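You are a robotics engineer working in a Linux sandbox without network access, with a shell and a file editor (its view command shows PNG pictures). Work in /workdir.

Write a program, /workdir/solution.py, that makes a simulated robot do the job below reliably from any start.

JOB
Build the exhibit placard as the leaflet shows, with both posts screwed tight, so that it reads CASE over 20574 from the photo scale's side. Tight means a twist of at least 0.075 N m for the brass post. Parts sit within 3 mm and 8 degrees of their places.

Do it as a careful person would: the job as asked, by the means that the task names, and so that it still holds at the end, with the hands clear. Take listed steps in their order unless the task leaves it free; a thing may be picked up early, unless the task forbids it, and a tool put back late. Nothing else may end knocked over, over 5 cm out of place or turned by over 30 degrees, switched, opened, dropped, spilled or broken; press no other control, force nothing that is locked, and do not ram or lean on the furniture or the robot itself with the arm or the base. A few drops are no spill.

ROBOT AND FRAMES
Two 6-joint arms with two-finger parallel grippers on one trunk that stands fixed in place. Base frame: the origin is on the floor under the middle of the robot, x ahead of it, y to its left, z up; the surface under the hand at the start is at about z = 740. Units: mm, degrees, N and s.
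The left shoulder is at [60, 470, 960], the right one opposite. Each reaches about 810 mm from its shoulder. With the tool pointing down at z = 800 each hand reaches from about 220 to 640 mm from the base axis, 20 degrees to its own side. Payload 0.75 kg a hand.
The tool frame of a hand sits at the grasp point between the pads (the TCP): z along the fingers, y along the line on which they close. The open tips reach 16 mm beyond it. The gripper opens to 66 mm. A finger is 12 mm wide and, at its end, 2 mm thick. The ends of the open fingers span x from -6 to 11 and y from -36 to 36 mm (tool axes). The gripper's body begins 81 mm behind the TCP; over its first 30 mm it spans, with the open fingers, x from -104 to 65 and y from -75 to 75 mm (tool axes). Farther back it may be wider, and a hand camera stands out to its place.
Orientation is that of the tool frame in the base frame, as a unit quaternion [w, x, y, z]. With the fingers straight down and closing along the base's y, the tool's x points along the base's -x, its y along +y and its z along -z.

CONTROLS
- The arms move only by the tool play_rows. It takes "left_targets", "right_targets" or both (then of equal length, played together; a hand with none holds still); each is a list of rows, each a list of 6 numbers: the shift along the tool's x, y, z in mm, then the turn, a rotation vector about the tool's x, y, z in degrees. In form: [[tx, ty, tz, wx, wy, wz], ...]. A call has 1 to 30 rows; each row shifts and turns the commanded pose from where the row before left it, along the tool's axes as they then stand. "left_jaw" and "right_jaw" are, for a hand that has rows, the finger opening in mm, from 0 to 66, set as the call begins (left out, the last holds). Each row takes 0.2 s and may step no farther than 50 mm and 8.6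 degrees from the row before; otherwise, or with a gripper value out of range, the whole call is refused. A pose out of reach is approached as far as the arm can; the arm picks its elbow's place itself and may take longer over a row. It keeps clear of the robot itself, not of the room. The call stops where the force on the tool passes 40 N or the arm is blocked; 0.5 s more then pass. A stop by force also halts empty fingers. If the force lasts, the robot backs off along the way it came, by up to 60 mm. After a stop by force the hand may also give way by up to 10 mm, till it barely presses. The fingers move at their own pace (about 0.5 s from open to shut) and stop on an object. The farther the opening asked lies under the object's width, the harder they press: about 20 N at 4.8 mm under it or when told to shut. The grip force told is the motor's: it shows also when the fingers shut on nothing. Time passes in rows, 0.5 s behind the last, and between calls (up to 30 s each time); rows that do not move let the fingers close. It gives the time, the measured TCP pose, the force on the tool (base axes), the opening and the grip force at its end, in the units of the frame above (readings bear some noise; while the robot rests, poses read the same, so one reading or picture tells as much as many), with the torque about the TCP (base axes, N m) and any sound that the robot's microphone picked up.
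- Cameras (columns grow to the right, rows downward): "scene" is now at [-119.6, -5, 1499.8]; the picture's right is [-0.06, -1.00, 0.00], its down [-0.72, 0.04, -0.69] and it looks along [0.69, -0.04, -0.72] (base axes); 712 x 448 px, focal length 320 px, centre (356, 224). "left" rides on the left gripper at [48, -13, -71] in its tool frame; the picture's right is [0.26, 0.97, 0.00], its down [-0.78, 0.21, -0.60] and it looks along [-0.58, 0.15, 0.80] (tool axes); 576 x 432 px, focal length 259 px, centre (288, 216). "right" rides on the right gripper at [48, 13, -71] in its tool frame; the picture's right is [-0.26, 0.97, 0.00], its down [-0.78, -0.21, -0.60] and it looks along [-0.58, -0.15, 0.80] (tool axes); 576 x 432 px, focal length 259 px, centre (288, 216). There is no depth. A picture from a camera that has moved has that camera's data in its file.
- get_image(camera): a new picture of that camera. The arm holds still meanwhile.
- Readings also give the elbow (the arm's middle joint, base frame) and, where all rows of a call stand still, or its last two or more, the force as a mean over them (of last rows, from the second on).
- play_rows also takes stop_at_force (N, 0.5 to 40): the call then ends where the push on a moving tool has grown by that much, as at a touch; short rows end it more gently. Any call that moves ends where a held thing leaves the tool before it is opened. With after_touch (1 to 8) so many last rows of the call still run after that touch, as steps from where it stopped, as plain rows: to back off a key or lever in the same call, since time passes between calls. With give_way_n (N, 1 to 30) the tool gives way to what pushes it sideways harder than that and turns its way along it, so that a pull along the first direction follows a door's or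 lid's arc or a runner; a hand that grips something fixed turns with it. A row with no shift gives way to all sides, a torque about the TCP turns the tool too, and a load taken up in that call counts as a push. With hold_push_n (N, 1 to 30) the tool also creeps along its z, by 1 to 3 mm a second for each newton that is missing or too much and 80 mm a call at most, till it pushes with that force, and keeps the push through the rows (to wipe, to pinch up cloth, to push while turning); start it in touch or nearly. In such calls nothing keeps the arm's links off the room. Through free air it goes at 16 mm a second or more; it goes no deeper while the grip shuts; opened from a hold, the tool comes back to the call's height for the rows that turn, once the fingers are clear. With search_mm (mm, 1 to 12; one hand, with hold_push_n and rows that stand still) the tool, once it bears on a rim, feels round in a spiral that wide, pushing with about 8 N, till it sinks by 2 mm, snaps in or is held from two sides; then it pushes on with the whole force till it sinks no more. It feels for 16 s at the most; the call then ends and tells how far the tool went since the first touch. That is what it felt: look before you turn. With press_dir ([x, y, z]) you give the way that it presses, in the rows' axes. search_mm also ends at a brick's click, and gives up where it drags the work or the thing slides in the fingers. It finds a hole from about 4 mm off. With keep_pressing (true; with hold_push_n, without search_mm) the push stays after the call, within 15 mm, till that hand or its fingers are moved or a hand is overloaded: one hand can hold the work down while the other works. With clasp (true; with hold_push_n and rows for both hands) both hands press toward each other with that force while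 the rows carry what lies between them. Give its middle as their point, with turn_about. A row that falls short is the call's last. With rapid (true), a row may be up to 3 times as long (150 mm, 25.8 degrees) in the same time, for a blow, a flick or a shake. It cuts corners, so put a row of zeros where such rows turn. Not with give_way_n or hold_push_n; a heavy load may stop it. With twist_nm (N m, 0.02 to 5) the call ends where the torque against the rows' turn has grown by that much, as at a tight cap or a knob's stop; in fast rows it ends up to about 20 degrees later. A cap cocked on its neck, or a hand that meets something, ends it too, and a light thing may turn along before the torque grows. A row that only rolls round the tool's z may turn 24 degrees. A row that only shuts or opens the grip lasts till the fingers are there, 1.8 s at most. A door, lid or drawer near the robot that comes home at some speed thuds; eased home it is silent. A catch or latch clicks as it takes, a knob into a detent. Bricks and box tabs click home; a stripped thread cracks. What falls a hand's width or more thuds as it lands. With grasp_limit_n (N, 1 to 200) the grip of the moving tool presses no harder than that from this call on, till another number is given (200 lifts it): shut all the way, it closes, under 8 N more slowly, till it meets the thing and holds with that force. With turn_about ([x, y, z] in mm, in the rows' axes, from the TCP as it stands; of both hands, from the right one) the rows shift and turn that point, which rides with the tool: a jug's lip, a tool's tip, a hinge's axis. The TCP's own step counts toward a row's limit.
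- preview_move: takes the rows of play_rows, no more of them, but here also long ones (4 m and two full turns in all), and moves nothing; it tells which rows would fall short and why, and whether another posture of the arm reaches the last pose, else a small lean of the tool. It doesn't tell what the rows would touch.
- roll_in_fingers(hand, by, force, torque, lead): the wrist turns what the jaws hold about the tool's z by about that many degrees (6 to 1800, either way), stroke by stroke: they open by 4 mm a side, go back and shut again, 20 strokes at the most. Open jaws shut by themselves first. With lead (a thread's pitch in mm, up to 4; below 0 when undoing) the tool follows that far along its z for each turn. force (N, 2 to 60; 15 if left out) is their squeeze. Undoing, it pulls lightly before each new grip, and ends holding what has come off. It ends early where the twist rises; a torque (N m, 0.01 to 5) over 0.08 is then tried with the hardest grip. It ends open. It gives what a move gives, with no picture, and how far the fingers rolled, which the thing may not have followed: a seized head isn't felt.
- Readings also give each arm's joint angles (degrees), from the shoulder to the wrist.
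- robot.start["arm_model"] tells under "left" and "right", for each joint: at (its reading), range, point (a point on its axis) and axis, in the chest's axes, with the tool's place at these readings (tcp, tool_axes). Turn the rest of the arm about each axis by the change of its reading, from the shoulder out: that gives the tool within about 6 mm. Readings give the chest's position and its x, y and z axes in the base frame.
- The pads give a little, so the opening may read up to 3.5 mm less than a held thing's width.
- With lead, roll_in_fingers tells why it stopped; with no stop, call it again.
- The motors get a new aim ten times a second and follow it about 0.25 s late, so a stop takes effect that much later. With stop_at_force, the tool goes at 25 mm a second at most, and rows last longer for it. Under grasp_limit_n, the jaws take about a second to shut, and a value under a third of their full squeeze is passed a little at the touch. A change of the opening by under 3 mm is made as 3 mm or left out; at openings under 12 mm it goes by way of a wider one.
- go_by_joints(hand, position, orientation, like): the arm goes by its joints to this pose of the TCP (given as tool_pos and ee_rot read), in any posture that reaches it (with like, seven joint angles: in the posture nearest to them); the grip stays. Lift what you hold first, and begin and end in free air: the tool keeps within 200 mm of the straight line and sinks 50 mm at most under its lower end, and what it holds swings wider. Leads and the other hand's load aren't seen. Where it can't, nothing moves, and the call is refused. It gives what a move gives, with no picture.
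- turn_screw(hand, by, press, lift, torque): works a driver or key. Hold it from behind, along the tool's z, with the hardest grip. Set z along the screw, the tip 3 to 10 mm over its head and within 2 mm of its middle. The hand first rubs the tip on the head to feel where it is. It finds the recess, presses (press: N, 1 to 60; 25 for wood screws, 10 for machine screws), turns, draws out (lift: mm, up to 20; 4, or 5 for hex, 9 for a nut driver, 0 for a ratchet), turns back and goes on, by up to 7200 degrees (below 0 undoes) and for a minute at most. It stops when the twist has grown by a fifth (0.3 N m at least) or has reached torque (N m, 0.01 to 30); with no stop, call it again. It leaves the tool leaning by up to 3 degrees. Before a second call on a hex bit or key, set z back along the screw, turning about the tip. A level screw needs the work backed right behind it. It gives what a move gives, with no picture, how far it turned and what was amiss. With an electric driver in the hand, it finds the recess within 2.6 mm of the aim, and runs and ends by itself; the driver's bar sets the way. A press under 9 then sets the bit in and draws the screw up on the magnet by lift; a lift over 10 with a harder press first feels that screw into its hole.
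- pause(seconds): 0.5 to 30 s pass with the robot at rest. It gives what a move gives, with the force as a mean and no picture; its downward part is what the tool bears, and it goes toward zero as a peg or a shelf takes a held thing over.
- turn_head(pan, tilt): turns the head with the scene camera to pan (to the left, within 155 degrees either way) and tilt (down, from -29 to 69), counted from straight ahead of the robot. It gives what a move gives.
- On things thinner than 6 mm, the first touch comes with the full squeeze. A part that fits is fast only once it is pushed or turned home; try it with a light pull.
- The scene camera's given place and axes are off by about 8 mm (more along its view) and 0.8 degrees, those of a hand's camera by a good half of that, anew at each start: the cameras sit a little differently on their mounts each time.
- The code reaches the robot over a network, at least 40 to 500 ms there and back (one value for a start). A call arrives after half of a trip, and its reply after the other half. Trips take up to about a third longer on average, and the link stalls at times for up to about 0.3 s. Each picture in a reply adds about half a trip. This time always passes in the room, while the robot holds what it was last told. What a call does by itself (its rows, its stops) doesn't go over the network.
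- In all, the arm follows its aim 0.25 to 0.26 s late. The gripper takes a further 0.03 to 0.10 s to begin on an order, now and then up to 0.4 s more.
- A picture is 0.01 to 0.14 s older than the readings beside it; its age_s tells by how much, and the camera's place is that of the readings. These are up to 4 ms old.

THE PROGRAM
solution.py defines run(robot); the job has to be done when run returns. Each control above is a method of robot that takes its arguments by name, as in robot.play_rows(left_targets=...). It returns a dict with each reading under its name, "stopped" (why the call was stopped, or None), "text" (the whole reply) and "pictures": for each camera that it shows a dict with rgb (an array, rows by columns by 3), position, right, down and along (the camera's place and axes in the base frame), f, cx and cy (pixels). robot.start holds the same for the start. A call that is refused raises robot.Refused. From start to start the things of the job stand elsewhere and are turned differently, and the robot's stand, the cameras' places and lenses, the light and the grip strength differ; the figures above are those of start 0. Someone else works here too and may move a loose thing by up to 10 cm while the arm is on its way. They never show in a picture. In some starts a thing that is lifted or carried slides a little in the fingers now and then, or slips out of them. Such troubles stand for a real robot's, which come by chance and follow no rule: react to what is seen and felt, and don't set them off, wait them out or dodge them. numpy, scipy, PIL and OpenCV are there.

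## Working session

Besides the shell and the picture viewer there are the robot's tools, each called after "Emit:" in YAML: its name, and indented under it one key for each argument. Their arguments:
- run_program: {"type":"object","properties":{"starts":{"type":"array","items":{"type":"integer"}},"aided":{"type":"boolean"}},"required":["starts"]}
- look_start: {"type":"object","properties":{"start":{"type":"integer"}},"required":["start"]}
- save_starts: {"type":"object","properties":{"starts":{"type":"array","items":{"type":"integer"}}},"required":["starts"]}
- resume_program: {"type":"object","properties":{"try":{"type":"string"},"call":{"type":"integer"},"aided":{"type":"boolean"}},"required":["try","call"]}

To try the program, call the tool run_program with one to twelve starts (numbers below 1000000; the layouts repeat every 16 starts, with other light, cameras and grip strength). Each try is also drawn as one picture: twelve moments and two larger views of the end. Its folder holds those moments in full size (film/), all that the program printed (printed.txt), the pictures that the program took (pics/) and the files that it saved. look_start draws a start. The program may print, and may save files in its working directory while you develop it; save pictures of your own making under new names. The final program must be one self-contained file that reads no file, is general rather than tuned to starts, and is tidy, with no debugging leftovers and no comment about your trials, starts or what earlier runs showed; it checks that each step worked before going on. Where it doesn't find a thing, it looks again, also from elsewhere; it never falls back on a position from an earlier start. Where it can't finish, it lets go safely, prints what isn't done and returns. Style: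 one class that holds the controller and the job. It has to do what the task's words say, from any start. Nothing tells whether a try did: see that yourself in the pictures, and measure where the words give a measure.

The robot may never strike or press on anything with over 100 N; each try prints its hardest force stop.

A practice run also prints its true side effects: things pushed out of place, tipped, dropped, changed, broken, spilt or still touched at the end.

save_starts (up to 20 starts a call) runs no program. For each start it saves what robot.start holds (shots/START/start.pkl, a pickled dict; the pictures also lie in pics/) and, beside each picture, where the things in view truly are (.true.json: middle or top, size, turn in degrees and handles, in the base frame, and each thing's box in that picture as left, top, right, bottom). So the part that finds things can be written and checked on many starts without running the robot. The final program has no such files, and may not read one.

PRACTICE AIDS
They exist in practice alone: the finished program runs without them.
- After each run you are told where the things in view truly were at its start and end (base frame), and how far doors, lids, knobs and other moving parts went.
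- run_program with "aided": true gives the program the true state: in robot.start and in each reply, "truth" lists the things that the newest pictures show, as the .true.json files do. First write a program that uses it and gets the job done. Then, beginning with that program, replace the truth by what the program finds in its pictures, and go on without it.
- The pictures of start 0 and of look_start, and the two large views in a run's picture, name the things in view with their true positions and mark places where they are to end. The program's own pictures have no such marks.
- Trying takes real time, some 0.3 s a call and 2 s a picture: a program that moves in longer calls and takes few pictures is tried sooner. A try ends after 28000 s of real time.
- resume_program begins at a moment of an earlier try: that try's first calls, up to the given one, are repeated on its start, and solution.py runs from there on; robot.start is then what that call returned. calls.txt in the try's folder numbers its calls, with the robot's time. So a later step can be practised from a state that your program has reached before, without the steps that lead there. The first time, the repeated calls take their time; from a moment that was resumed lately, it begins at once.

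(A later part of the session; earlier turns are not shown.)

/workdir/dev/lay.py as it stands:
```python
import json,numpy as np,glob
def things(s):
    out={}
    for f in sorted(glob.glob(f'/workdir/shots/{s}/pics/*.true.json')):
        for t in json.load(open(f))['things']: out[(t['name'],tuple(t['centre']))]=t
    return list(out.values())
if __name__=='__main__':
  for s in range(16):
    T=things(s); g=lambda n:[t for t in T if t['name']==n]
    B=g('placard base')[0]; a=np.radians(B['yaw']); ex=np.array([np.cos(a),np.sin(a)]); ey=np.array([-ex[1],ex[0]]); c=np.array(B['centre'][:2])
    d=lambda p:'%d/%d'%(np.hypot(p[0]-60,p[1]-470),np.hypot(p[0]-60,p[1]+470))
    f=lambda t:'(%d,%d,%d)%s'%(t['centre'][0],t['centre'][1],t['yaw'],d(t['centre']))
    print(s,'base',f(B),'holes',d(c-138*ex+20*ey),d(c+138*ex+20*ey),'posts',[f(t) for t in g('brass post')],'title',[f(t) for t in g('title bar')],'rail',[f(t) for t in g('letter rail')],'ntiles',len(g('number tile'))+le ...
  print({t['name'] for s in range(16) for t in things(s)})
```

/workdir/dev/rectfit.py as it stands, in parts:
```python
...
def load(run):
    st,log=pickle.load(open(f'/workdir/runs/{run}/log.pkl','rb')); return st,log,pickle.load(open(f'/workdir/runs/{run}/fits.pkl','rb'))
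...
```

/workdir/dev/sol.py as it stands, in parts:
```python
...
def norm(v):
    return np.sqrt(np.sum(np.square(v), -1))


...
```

View /workdir/start0/pics/000_scene.png

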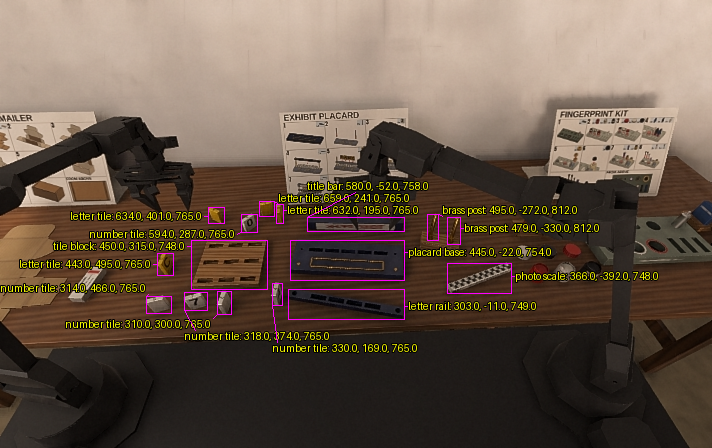

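```bash
cd /workdir && python3 - <<'E'
import sys; sys.path.insert(0,'dev')
from lay import *
for s in range(16):
    T=things(s)
    print(s,'blk',[(t['centre'][:2],t['yaw']) for t in T if t['name']=='tile block'],'sc',[(t['centre'][:2],t['yaw']) for t in T if t['name']=='photo scale'])
    print('   ',' '.join('%s(%d,%d,%d;%d)%d/%d'%(t['name'][0],t['centre'][0],t['centre'][1],t['foot_top_z'][0]-740,t['yaw'],np.hypot(t['centre'][0]-60,t['centre'][1]-470),np.hypot(t['centre'][0]-60,t['centre'][1]+470)) for t in T if 'tile' in t['name'] and 'block' not in t['name']))
print([t for t in things(0) if t['name'] in('number tile','brass post','placard base','title bar')][:4])
E
ls runs/004_start0/pics | head -80; cat runs/013_start0/printed.txt | head -30
```

```text
0 blk [([450.0, 315.0], -90.0)] sc [([366.0, -392.0], 109.0)]
    n(310,300,0;176)302/809 n(594,287,0;-42)564/926 n(314,466,0;105)254/969 n(318,374,0;-73)275/882 n(330,169,0;-6)404/693 l(443,495,0;0)383/1038 l(634,401,0;60)578/1043 l(659,241,0;106)641/929 l(632,195,0;-178)634/877
1 blk [([450.0, 365.0], -90.0)] sc [([424.0, -232.0], -81.0)]
    n(307,535,0;-62)255/1034 n(303,402,0;-69)252/905 n(604,355,0;58)556/988 n(307,465,0;-175)247/967 n(632,13,0;-100)732/748 l(613,214,0;16)609/879 l(310,305,0;106)299/814 l(617,273,0;8)590/928 l(290,261,0;-5)310/766
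2 blk [([450.0, 365.0], -90.0)] sc [([329.0, -257.0], -59.0)]
    n(594,108,0;-163)645/786 n(601,478,0;-16)541/1091 n(276,171,0;44)368/676 n(495,511,0;-161)436/1073 n(606,24,0;-68)705/736 l(638,213,0;-166)632/894 l(289,380,0;108)246/880 l(293,253,0;137)318/759 l(573,283,0;133)546/911
3 blk [([450.0, 265.0], -90.0)] sc [([462.0, -386.0], 109.0)]
    n(305,178,0;-119)381/692 n(397,407,0;-119)342/939 n(636,-131,0;-71)832/668 n(671,202,0;141)667/908 n(633,85,0;160)690/797 l(534,-103,0;107)743/599 l(318,333,0;-24)292/843 l(589,288,0;141)559/924 l(579,211,0;158)580/856
4 blk [([450.0, 365.0], -90.0)] sc [([317.0, -236.0], -73.0)]
    n(566,374,0;-155)515/984 n(387,80,0;60)508/639 n(419,145,0;-34)484/712 n(429,195,0;-47)460/760 n(560,281,0;-160)534/902 l(320,317,0;-134)301/828 l(499,531,0;13)443/1093 l(306,376,0;-66)263/881 l(705,329,0;-62)660/1026
5 blk [] sc [([314.0, -245.0], -96.0)]
    n(339,449,0;61)279/960 n(490,530,0;154)434/1088 n(284,183,0;143)364/690 n(644,331,0;100)600/991 n(589,293,0;-53)557/928 l(735,340,0;66)687/1054 l(330,334,0;60)302/848 l(409,522,0;164)352/1051 l(374,163,0;-89)439/706
6 blk [([450.0, 265.0], -90.0)] sc [([280.0, -351.0], 98.0)]
    n(316,337,0;150)288/846 n(292,286,0;103)296/790 n(371,414,0;-9)316/937 n(613,378,0;-18)560/1012 n(433,407,0;63)378/953 l(339,152,0;4)423/681 l(287,228,0;-134)331/733 l(303,413,0;69)249/915 l(691,320,0;90)648/1011
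7 blk [([450.0, 265.0], -90.0)] sc [([323.0, -325.0], 120.0)]
    n(298,254,0;-172)321/762 n(596,232,0;149)586/883 n(629,370,0;-73)577/1014 n(300,351,0;-132)267/855 n(618,148,0;159)644/832 l(499,416,0;36)442/988 l(572,293,0;-49)541/918 l(297,192,0;167)365/703 l(628,65,0;83)697/780
8 blk [([450.0, 365.0], -90.0)] sc [([401.0, -314.0], -84.0)]
    n(318,456,0;128)258/961 n(563,141,0;-23)601/791 n(591,332,0;-155)548/961 n(291,268,0;-101)306/773 n(320,330,0;-92)295/841 l(671,406,0;177)614/1068 l(580,387,0;-139)526/1002 l(497,501,0;24)438/1064 l(613,216,0;-177)608/881
9 blk [([450.0, 265.0], -90.0)] sc [([398.0, -326.0], -83.0)]
    n(587,369,0;-116)536/990 n(388,207,7;-90)420/752 n(638,302,0;-43)601/964 n(331,163,0;-158)409/688 n(567,179,0;-15)584/823 l(443,441,0;-96)384/988 l(318,334,0;-158)291/844 l(300,94,0;156)446/612 l(315,245,0;159)340/759
10 blk [([450.0, 365.0], -90.0)] sc [([400.0, -270.0], -135.0)]
    n(354,235,0;-158)376/763 n(638,422,0;15)579/1062 n(305,417,0;-33)250/920 n(577,322,0;-38)537/945 n(578,441,0;105)518/1047 l(294,243,0;153)326/750 l(633,327,0;-98)590/981 l(628,234,0;-21)615/904 l(608,79,0;81)673/775
11 blk [] sc [([417.0, -314.0], 51.0)]
    n(575,259,0;129)556/892 n(690,399,0;-74)633/1073 n(616,69,0;-38)685/774 n(471,498,0;-39)411/1051 n(329,222,0;38)365/742 l(715,279,0;124)682/995 l(288,171,0;-134)376/680 l(641,142,0;-120)667/843 l(318,287,0;-73)316/799
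12 blk [([450.0, 265.0], -90.0)] sc [([323.0, -327.0], -65.0)]
    n(584,238,0;-61)573/880 n(432,467,0;-14)372/1008 n(334,225,0;-41)367/747 n(279,98,0;-164)431/608 n(327,310,0;175)311/824 l(530,395,0;-72)475/984 l(274,285,0;-80)282/784 l(327,350,0;-16)292/862 l(449,417,0;-157)392/968
13 blk [([450.0, 265.0], -90.0)] sc [([328.0, -306.0], -126.0)]
    n(493,415,0;-131)436/985 n(279,-41,0;-93)555/481 n(587,154,0;-148)614/816 n(657,250,0;18)636/935 n(331,354,0;-5)294/867 l(639,368,0;82)587/1018 l(286,196,0;114)355/703 l(285,272,0;-59)299/775 l(645,178,0;-118)653/873
14 blk [([400.0, 215.0], -90.0)] sc [([339.0, -406.0], 89.0)]
    n(592,212,0;-111)591/864 n(476,355,0;-27)431/923 n(605,57,0;-10)683/758 n(235,223,0;-163)302/714 n(611,-94,0;104)788/667 l(244,264,0;0)276/756 l(573,263,0;-179)553/894 l(395,344,0;-99)357/880 l(510,185,0;-16)532/794
15 blk [([450.0, 215.0], -90.0)] sc [([377.0, -442.0], -3.0)]
    n(529,93,0;23)601/732 n(330,250,0;-163)348/768 n(473,359,0;-118)427/926 n(294,157,0;-121)390/669 n(512,157,7;-90)549/772 l(376,418,0;74)320/942 l(263,230,0;88)314/728 l(683,209,0;-167)675/921 l(571,337,0;-7)528/955
[{'name': 'placard base', 'centre': [445.0, -22.0, 754.0], 'size': [320.0, 110.0, 29.0], 'yaw': -96.0, 'tilt': 0, 'foot_top_z': [740.0, 769.0], 'box': [290, 240, 404, 280]}, {'name': 'number tile', 'centre': [310.0, 300.0, 765.0], 'size': [40.0, 12.0, 50.0], 'yaw': 176.0, 'tilt': 0, 'foot_top_z': [740.0, 790.0], 'box': [217, 291, 231, 314]}, {'name': 'number tile', 'centre': [594.0, 287.0, 765.0], 'size': [40.0, 12.0, 50.0], 'yaw': -42.0, 'tilt': 0, 'foot_top_z': [740.0, 790.0], 'box': [241, 214, 257, 232]}, {'name': 'number tile', 'centre': [314.0, 466.0, 765.0], 'size': [40.0, 12.0, 50.0], 'yaw': 105.0, 'tilt': 0, 'foot_top_z': [740.0, 790.0], 'box': [146, 296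, 171, 313]}]
000_left.json
000_left.png
000_right.json
000_right.png
000_scene.json
000_scene.png
043_right.json
043_right.png
045_right.json
045_right.png
047_right.json
047_right.png
050_right.json
050_right.png
051_right.json
051_right.png
052_right.json
052_right.png
055_right.json
055_right.png
057_right.json
057_right.png
060_right.json
060_right.png
062_right.json
062_right.png
064_right.json
064_right.png
066_right.json
066_right.png
069_right.json
069_right.png
071_right.json
071_right.png
073_right.json
073_right.png
076_right.json
076_right.png
078_right.json
078_right.png
082_left.json
082_left.png
084_left.json
084_left.png
086_left.json
086_left.png
088_left.json
088_left.png
091_left.json
091_left.png
093_left.json
093_left.png
095_left.json
095_left.png
```

```bash
cd /workdir && rm -f v/*.png; python3 - <<'E'
import cv2,glob,numpy as np
fs=sorted(glob.glob('runs/004_start0/pics/*.png'))
print([f.split('/')[-1] for f in fs])
sel=[f for f in fs if 'left' in f][1:]
ims=[cv2.resize(cv2.imread(f)[::-1,::-1],None,fx=.6,fy=.6) for f in sel][:20]
for im,f in zip(ims,sel): cv2.putText(im,f.split('/')[-1],(3,12),0,.45,(0,255,255))
while len(ims)%4: ims.append(ims[0]*0)
cv2.imwrite('v/a.png',np.vstack([np.hstack(ims[i:i+4]) for i in range(0,len(ims),4)]))
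E
cat runs/013_start0/notes.txt | tail -60 | cut -c1-330
```

```text
['000_left.png', '000_right.png', '000_scene.png', '043_right.png', '045_right.png', '047_right.png', '050_right.png', '051_right.png', '052_right.png', '055_right.png', '057_right.png', '060_right.png', '062_right.png', '064_right.png', '066_right.png', '069_right.png', '071_right.png', '073_right.png', '076_right.png', '078_right.png', '082_left.png', '084_left.png', '086_left.png', '088_left.png', '091_left.png', '093_left.png', '095_left.png']
24    track r base 0 True 0.91 n515 s1 [-1.9  0.6  1.7  0.2  0.1 -0.1]
26    track r post 13 True 0.71 n70 s13 [ 5.5  5.8  2.2  3.7 -3.6  0. ]
26    track r post 14 True 0.68 n67 s2 [-2.  -0.  -0.3  1.6 -1.3  0. ]
28    track r post 13 True 0.55 n54 s5 [-1.4 -0.2  1.3  0.2  0.3  0.1]
28    track r post 14 True 0.82 n81 s19 [ 8.1  4.3  0.8  2.  -3.6  0.1]
31    track r post 13 True 0.58 n42 s2 [ 0.1  0.5  0.2 -0.6  0.1 -0.2]
31    track r post 14 True 0.54 n53 s10 [-0.8 -1.8 -0.6 -0.4  0.8 -0.4]
33    track r post 13 True 0.68 n50 s5 [ 0.3 -0.7 -0.6 -0.6  0.1 -0. ]
33    track r post 14 True 0.50 n49 s7 [-0.6 -0.9  0.4 -0.5  0.1 -0.2]
36 settle 1.04
37 grip t 70.2 F [4.9, 1.5, 0.8] T [0.03, 0.0, 0.03] gap 11.2 19.5
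39    track r post 14 True 0.91 n50 s5 [ 0.4 -0.6  0.1  0.8 -1.8 -0. ]
41    track r post 14 True 0.96 n53 s0 [ 0.1  0.1  0.1  0.2 -0.1  0. ]
41    track r base 0 True 0.93 n127 s5 [-2.4 -1.4  1.   0.1  0.3  0.4]
41 rel [ 3.83  1.94 39.48 -0.28 -0.27 95.62]
61 goto [-6.21  1.68 30.67 -0.16  0.38 -6.01] [0.44 0.34 0.45 0.44 0.23 0.57]
81 row [-6.1   1.76 30.42 -0.03  0.18 -5.98] [0.28 0.2  0.84 0.54 0.44 0.1 ]
101 rows [-5.8   1.95 30.57  0.05  0.42 -6.06] [0.37 0.4  0.33 0.34 0.38 0.64]
107 True
108    track r post 14 True 0.89 n48 s0 [-0.2  0.  -0.   0.1  0.2  0. ]
108    track r base 0 True 0.73 n76 s2 [-0.7 -0.6  0.4  0.2 -0.  -0.1]
108 rel [ 0.93  1.37  3.26 -0.17  0.35 95.91]
111 True
112    track r post 14 True 0.89 n48 s0 [-0.   0.1  0.   0.1 -0.   0. ]
112    track r base 0 True 0.74 n76 s2 [-0.7 -0.3  0.1  0.2  0.1  0.1]
112 rel [ 0.39  0.12  4.36 -0.11  0.15 96.12]
115 True
116    track r post 14 True 0.87 n47 s0 [ 0.   0.   0.1  0.  -0.   0. ]
116    track r base 0 True 0.75 n77 s3 [ 0.8 -0.4 -0.4  0.1 -0.2  0.1]
116 rel [-0.64 -1.17  4.06 -0.06  0.4  96.23]
117 goto -1 True [ 0.42  0.46 -2.18 -0.22 -0.03 96.38]
117  t 140.5 F [0.2, 1.8, -0.6] T [0.05, 0.08, -0.03] gap 11.5 20.5
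118 goto -5 True [ 2.09 -0.15 -3.57 -0.48 -0.14 96.42]
118  t 141.3 F [-2.4, -1.4, 7.6] T [-0.03, 0.04, 0.02] gap 11.5 20.3
119 goto -9 True [ 1.95 -0.11 -3.68 -0.44 -0.16 96.36]
119  t 142.0 F [-3.8, -2.8, 12.0] T [-0.11, 0.18, 0.02] gap 11.2 19.8
120    track r post 14 True 0.62 n34 s1 [ 0.1  0.   0.4 -0.1  0.1 -0. ]
120    track r base 0 True 0.75 n70 s20 [-1.2  1.  -0.1  0.1  0.1  0.2]
120 rel [ 2.8  -0.73 -3.09 -0.82 -0.06 96.34]
120    truth {'centre': [451.0, -161.0, 826.0], 'yaw': -109.0, 'tilt': 0, 'foot_top_z': [760.0, 892.0]}
121 turn t 144.4 F [2.2, 1.1, 4.9] T [-0.03, -0.06, 0.09] gap 11.5 19.7
121 rel [  3.27  -2.02  -3.68  -0.99  -4.54 -22.95]
122    truth {'centre': [451.0, -161.0, 826.0], 'yaw': 131.0, 'tilt': 0, 'foot_top_z': [760.0, 892.0]}
123    <play_rows> right hand out of reach, approached as far as the arm can: row 6 (row 6: joint 6 at its end (1 is at the shoulder); short by 1.0 mm and 12.0 degrees)
123 turn t 146.3 F [1.6, 2.0, 2.9] T [-0.12, 0.11, 0.12] gap 11.2 20.2
123 rel [   2.21   -2.63   -4.02   -0.51   -5.79 -100.64]
124    truth {'centre': [451.0, -161.0, 826.0], 'yaw': 53.0, 'tilt': 0, 'foot_top_z': [760.0, 892.0]}
125    <roll_in_fingers> fingers rolled: 111.0 | strokes: 4 | stopped: it turns too hard, or the strokes slip, at about 0.10 N m
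125 roll t 191.6 F [-2.7, -1.9, -0.5] T [-0.02, -0.08, -0.06] gap 66.1 0.0
125 rel [ -0.34  -3.44 -11.64  -0.86  -5.17 -51.78]
126    truth {'centre': [450.0, -161.0, 825.0], 'yaw': -96.0, 'tilt': 0, 'foot_top_z': [759.0, 891.0]}
127    <roll_in_fingers> fingers rolled: 442.0 | strokes: 4
127 roll t 294.5 F [1.2, 1.8, -0.8] T [0.02, -0.09, 0.01] gap 65.8 0.1
127 rel [  1.63  -1.05 -22.9   -1.71  -5.64 -81.9 ]
128    truth {'centre': [451.0, -161.0, 824.0], 'yaw': 141.0, 'tilt': 0, 'foot_top_z': [758.0, 890.0]}
129    <roll_in_fingers> fingers rolled: 65.0 | strokes: 3
129 roll t 360.4 F [-1.7, -1.0, 0.6] T [0.01, -0.04, 0.06] gap 65.8 0.1
129 rel [   1.25    1.09  -23.05   -2.57   -6.07 -102.87]
130    truth {'centre': [450.0, -161.0, 824.0], 'yaw': 75.0, 'tilt': 0, 'foot_top_z': [758.0, 890.0]}
132 cpu 4.87 clock 364.2
```

View /workdir/v/a.png

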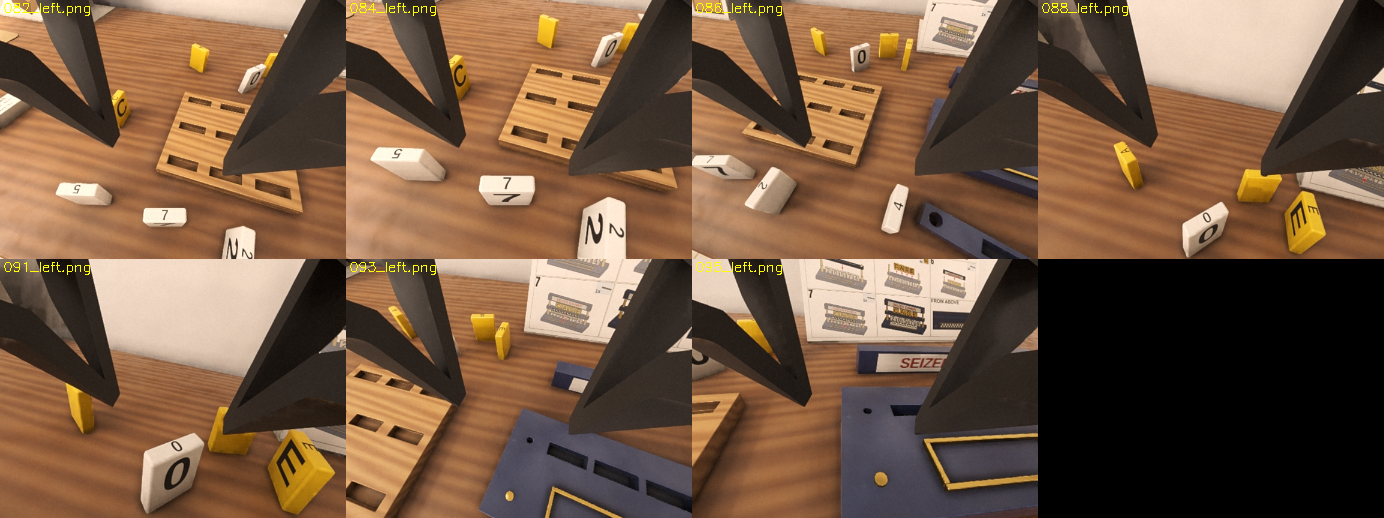

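```bash
cd /workdir && rm -f v/*.png; python3 - <<'E'
import pickle,numpy as np,cv2
st=pickle.load(open('shots/0/start.pkl','rb'))
for j in st['arm_model']['right']['joints'] if isinstance(st['arm_model']['right'],dict) and 'joints' in st['arm_model']['right'] else [st['arm_model']['right']]: print(j)
ims=[]
for s in (1,4,6,9,14,15):
    p=pickle.load(open(f'shots/{s}/start.pkl','rb'))['pictures']['scene']
    xs,ys=np.meshgrid(np.arange(850,100,-2.),np.arange(750,-750,-2.),indexing='ij')
    P=np.stack([xs,ys,xs*0+740],-1)-p['position']
    z=P@p['along']; u=P@p['right']/z*p['f']+p['cx']-.5; v=P@p['down']/z*p['f']+p['cy']-.5
    im=cv2.remap(p['rgb'][:,:,::-1],u.astype('f'),v.astype('f'),cv2.INTER_CUBIC)
    im=((im/255.)**.75*255).astype(np.uint8)
    for x in (200,300,500,700): cv2.putText(im,'-%d'%x,(0,(850-x)//2+4),0,.4,(0,255,255))
    for y in (-600,-400,0,400,600): cv2.putText(im,'|%d'%y,((750-y)//2,370),0,.4,(0,255,255))
    cv2.putText(im,str(s),(4,14),0,.5,(0,255,255)); ims.append(im)
cv2.imwrite('v/a.png',np.vstack([np.hstack(ims[i:i+2]) for i in range(0,6,2)]))
E
```

```text
{'at': [54.15, 27.09, 0.0, 60.66, 0.09, 93.51, 53.64], 'range': [[-175.0, 175.0], [-104.0, 70.0], [0.0, 0.0], [2.0, 178.0], [-175.0, 175.0], [-105.0, 126.0], [-175.0, 175.0]], 'point': [[60.0, -470.0, -48.0], [60.0, -470.0, 0.0], [60.0, -470.0, 0.0], [171.1, -316.3, 240.0], [288.1, -154.3, 247.8], [346.6, -73.3, 251.7], [345.1, -75.1, 147.0]], 'axis': [[0.0, 0.0, 1.0], [-0.8106, 0.5856, 0.0], [0.0, 0.0, 0.0], [-0.8106, 0.5856, 0.0], [0.5852, 0.8099, 0.0392], [-0.8106, 0.5856, 0.0015], [-0.0142, -0.0171, -0.9998]], 'slides': [False, False, False, False, False, False, False], 'tcp': [343.9, -76.7, 52.0], 'tool_axes': [[-0.9999, -0.0081, 0.0135], [-0.0083, 0.9998, -0.0169], [-0.0134, -0.0171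, -0.9998]]}
```

View /workdir/v/a.png

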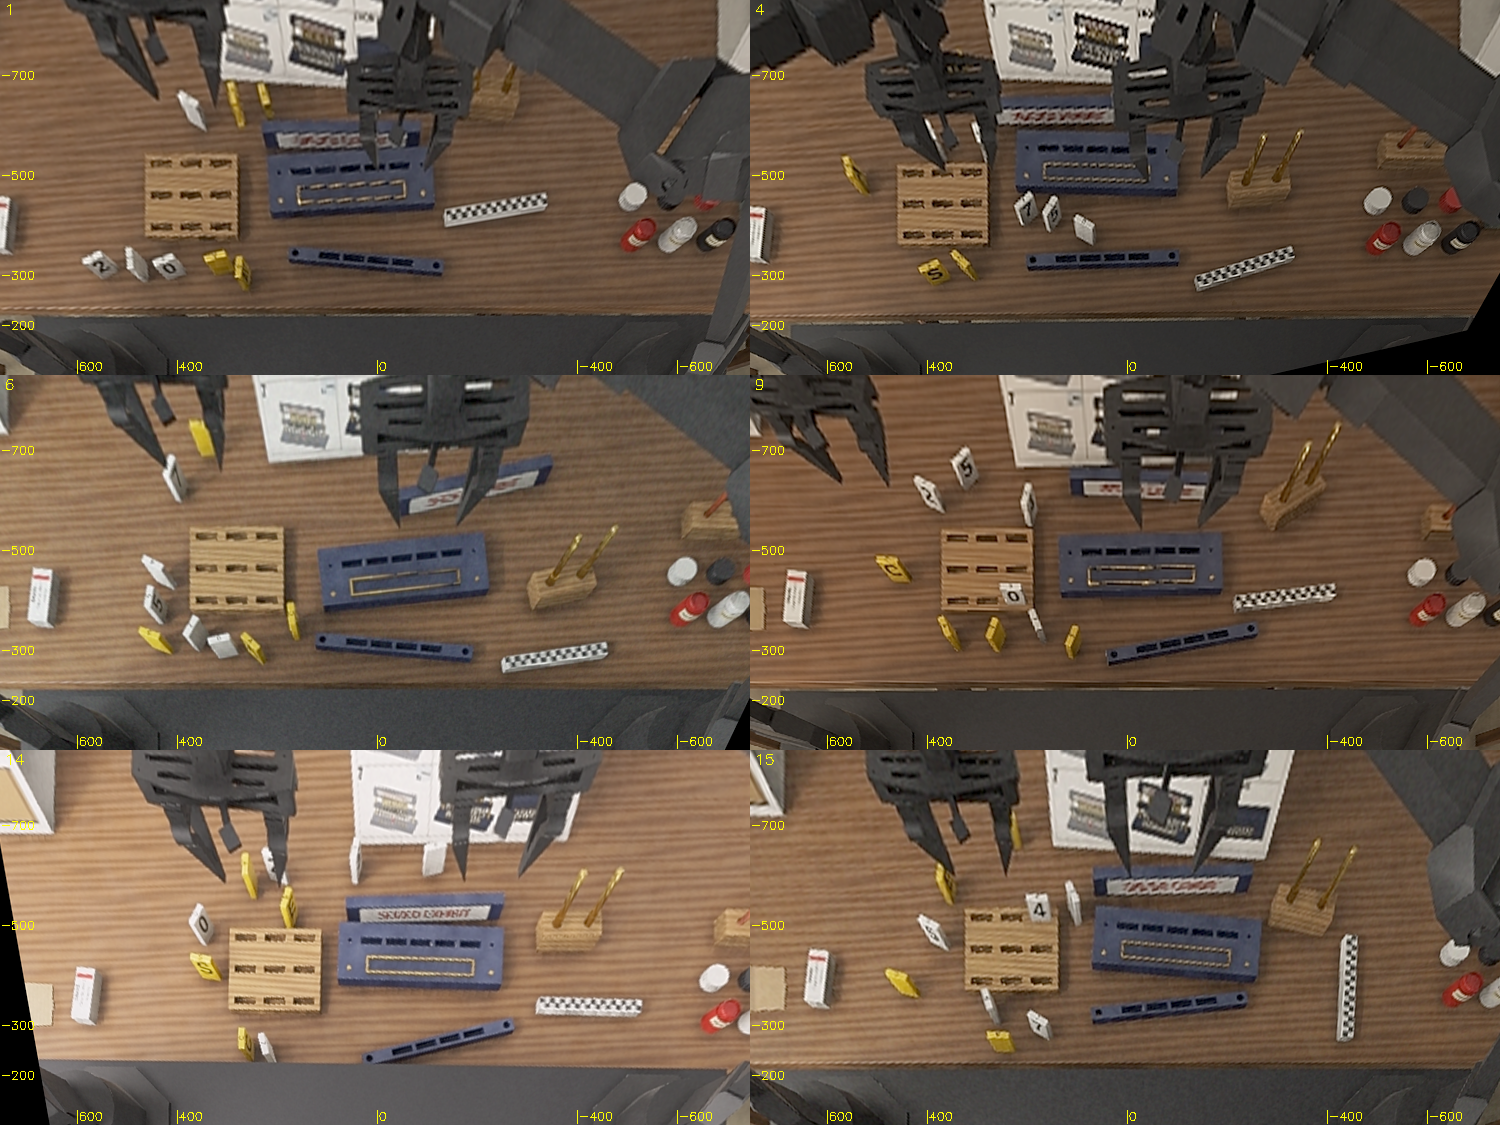

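```bash
cd /workdir && rm -f v/*.png; python3 - <<'E'
import pickle,numpy as np,cv2
ims=[]
for s in range(16):
    p=pickle.load(open(f'shots/{s}/start.pkl','rb'))['pictures']['scene']
    im=cv2.resize(p['rgb'][70:270,200:500,::-1],None,fx=1.3,fy=1.3,interpolation=cv2.INTER_CUBIC)
    cv2.putText(im,str(s),(4,14),0,.5,(0,0,255)); ims.append(im)
cv2.imwrite('v/a.png',np.vstack([np.hstack(ims[i:i+4]) for i in range(0,16,4)]))
ims=[cv2.resize(cv2.imread(f)[::-1,::-1],None,fx=.7,fy=.7) for f in ['runs/004_start0/pics/%s.png'%n for n in ('043_right','045_right','047_right','050_right','055_right','091_left')]]
cv2.imwrite('v/b.png',np.vstack([np.hstack(ims[i:i+3]) for i in range(0,6,3)]))
E
```

```text
(no output)
```

View /workdir/v/a.png

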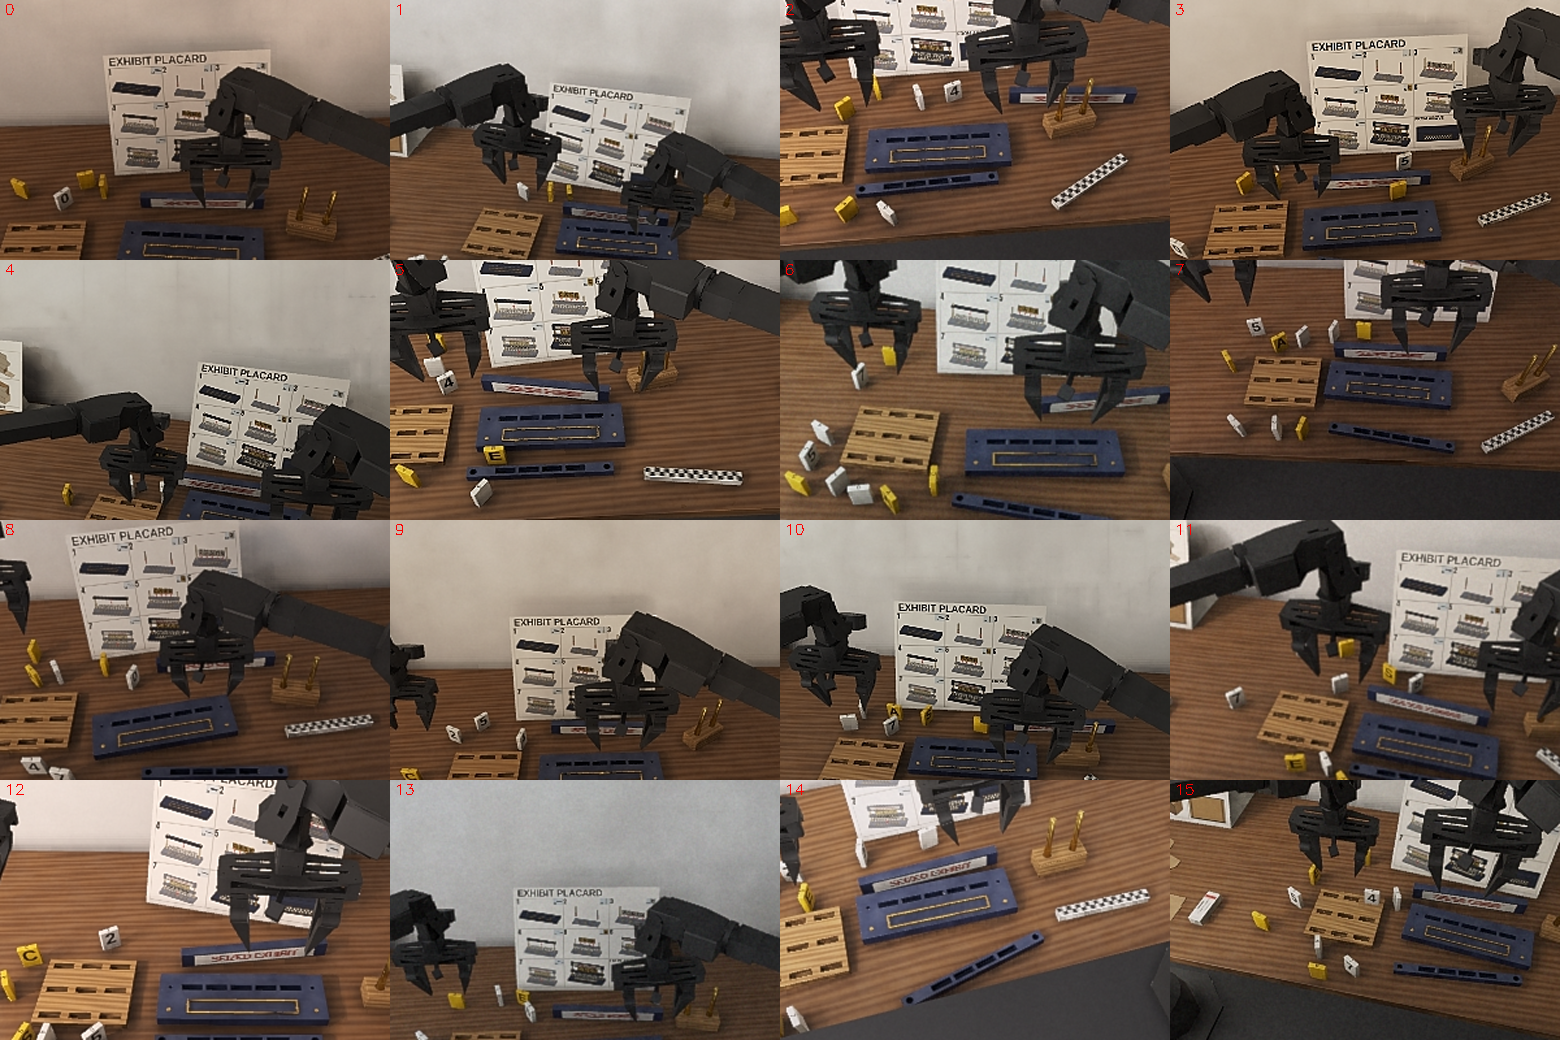

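View /workdir/v/b.png

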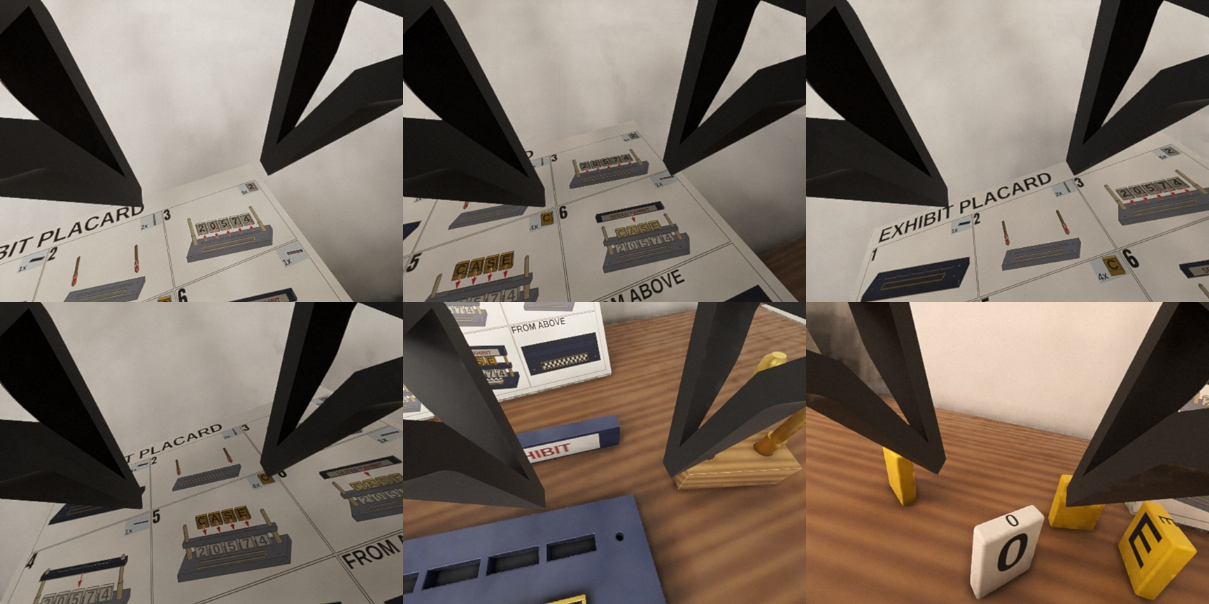

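```bash
cd /workdir && python3 - <<'E'
import pickle,numpy as np
C={0:((114,175),(103,55),(270,49)),3:((1314-1170,154),(1307-1170,41),(1466-1170,34)),9:((515-390,720-520),(510-390,618-520),(650-390,615-520)),10:((896-780,710-520),(895-780,602-520),(1046-780,606-520)),13:((518-390,990-780),(514-390,887-780),(660-390,887-780)),4:((188,466-260),(199,362-260),(351,380-260))}
for s,c in C.items():
    p=pickle.load(open(f'shots/{s}/start.pkl','rb'))['pictures']['scene']; o=np.array(p['position'])
    ray=lambda u:(u[0]/1.3+200-p['cx'])/p['f']*np.array(p['right'])+(u[1]/1.3+70-p['cy'])/p['f']*np.array(p['down'])+p['along']
    r=ray(c[0]); b=o+r*(740-o[2])/r[2]
    r=ray(c[1]); 
    out=[]
    for z in (960,990,1020):
        t=o+r*(z-o[2])/r[2]; r2=ray(c[2]); t2=o+r2*(z-o[2])/r2[2]; out.append((np.round(t),round(np.linalg.norm(t-t2)),round(np.linalg.norm(t-b))))
    print(s,np.round(b),out)
E
```

```text
0 [714. 185. 740.] [(array([954., 202., 960.]), 456, 326), (array([894., 191., 990.]), 430, 308), (array([ 835.,  179., 1020.]), 405, 305)]
3 [714. 106. 740.] [(array([937., 108., 960.]), 450, 313), (array([877., 101., 990.]), 425, 298), (array([ 818.,   95., 1020.]), 400, 299)]
9 [669. 223. 740.] [(array([888., 235., 960.]), 428, 310), (array([832., 222., 990.]), 404, 299), (array([ 777.,  209., 1020.]), 381, 300)]
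10 [666. 344. 740.] [(array([903., 374., 960.]), 450, 325), (array([847., 354., 990.]), 425, 308), (array([ 790.,  334., 1020.]), 401, 306)]
13 [692. 190. 740.] [(array([912., 196., 960.]), 441, 311), (array([856., 185., 990.]), 417, 299), (array([ 799.,  174., 1020.]), 392, 300)]
4 [684. 246. 740.] [(array([913., 265., 960.]), 443, 318), (array([856., 251., 990.]), 419, 303), (array([ 799.,  238., 1020.]), 395, 303)]
```

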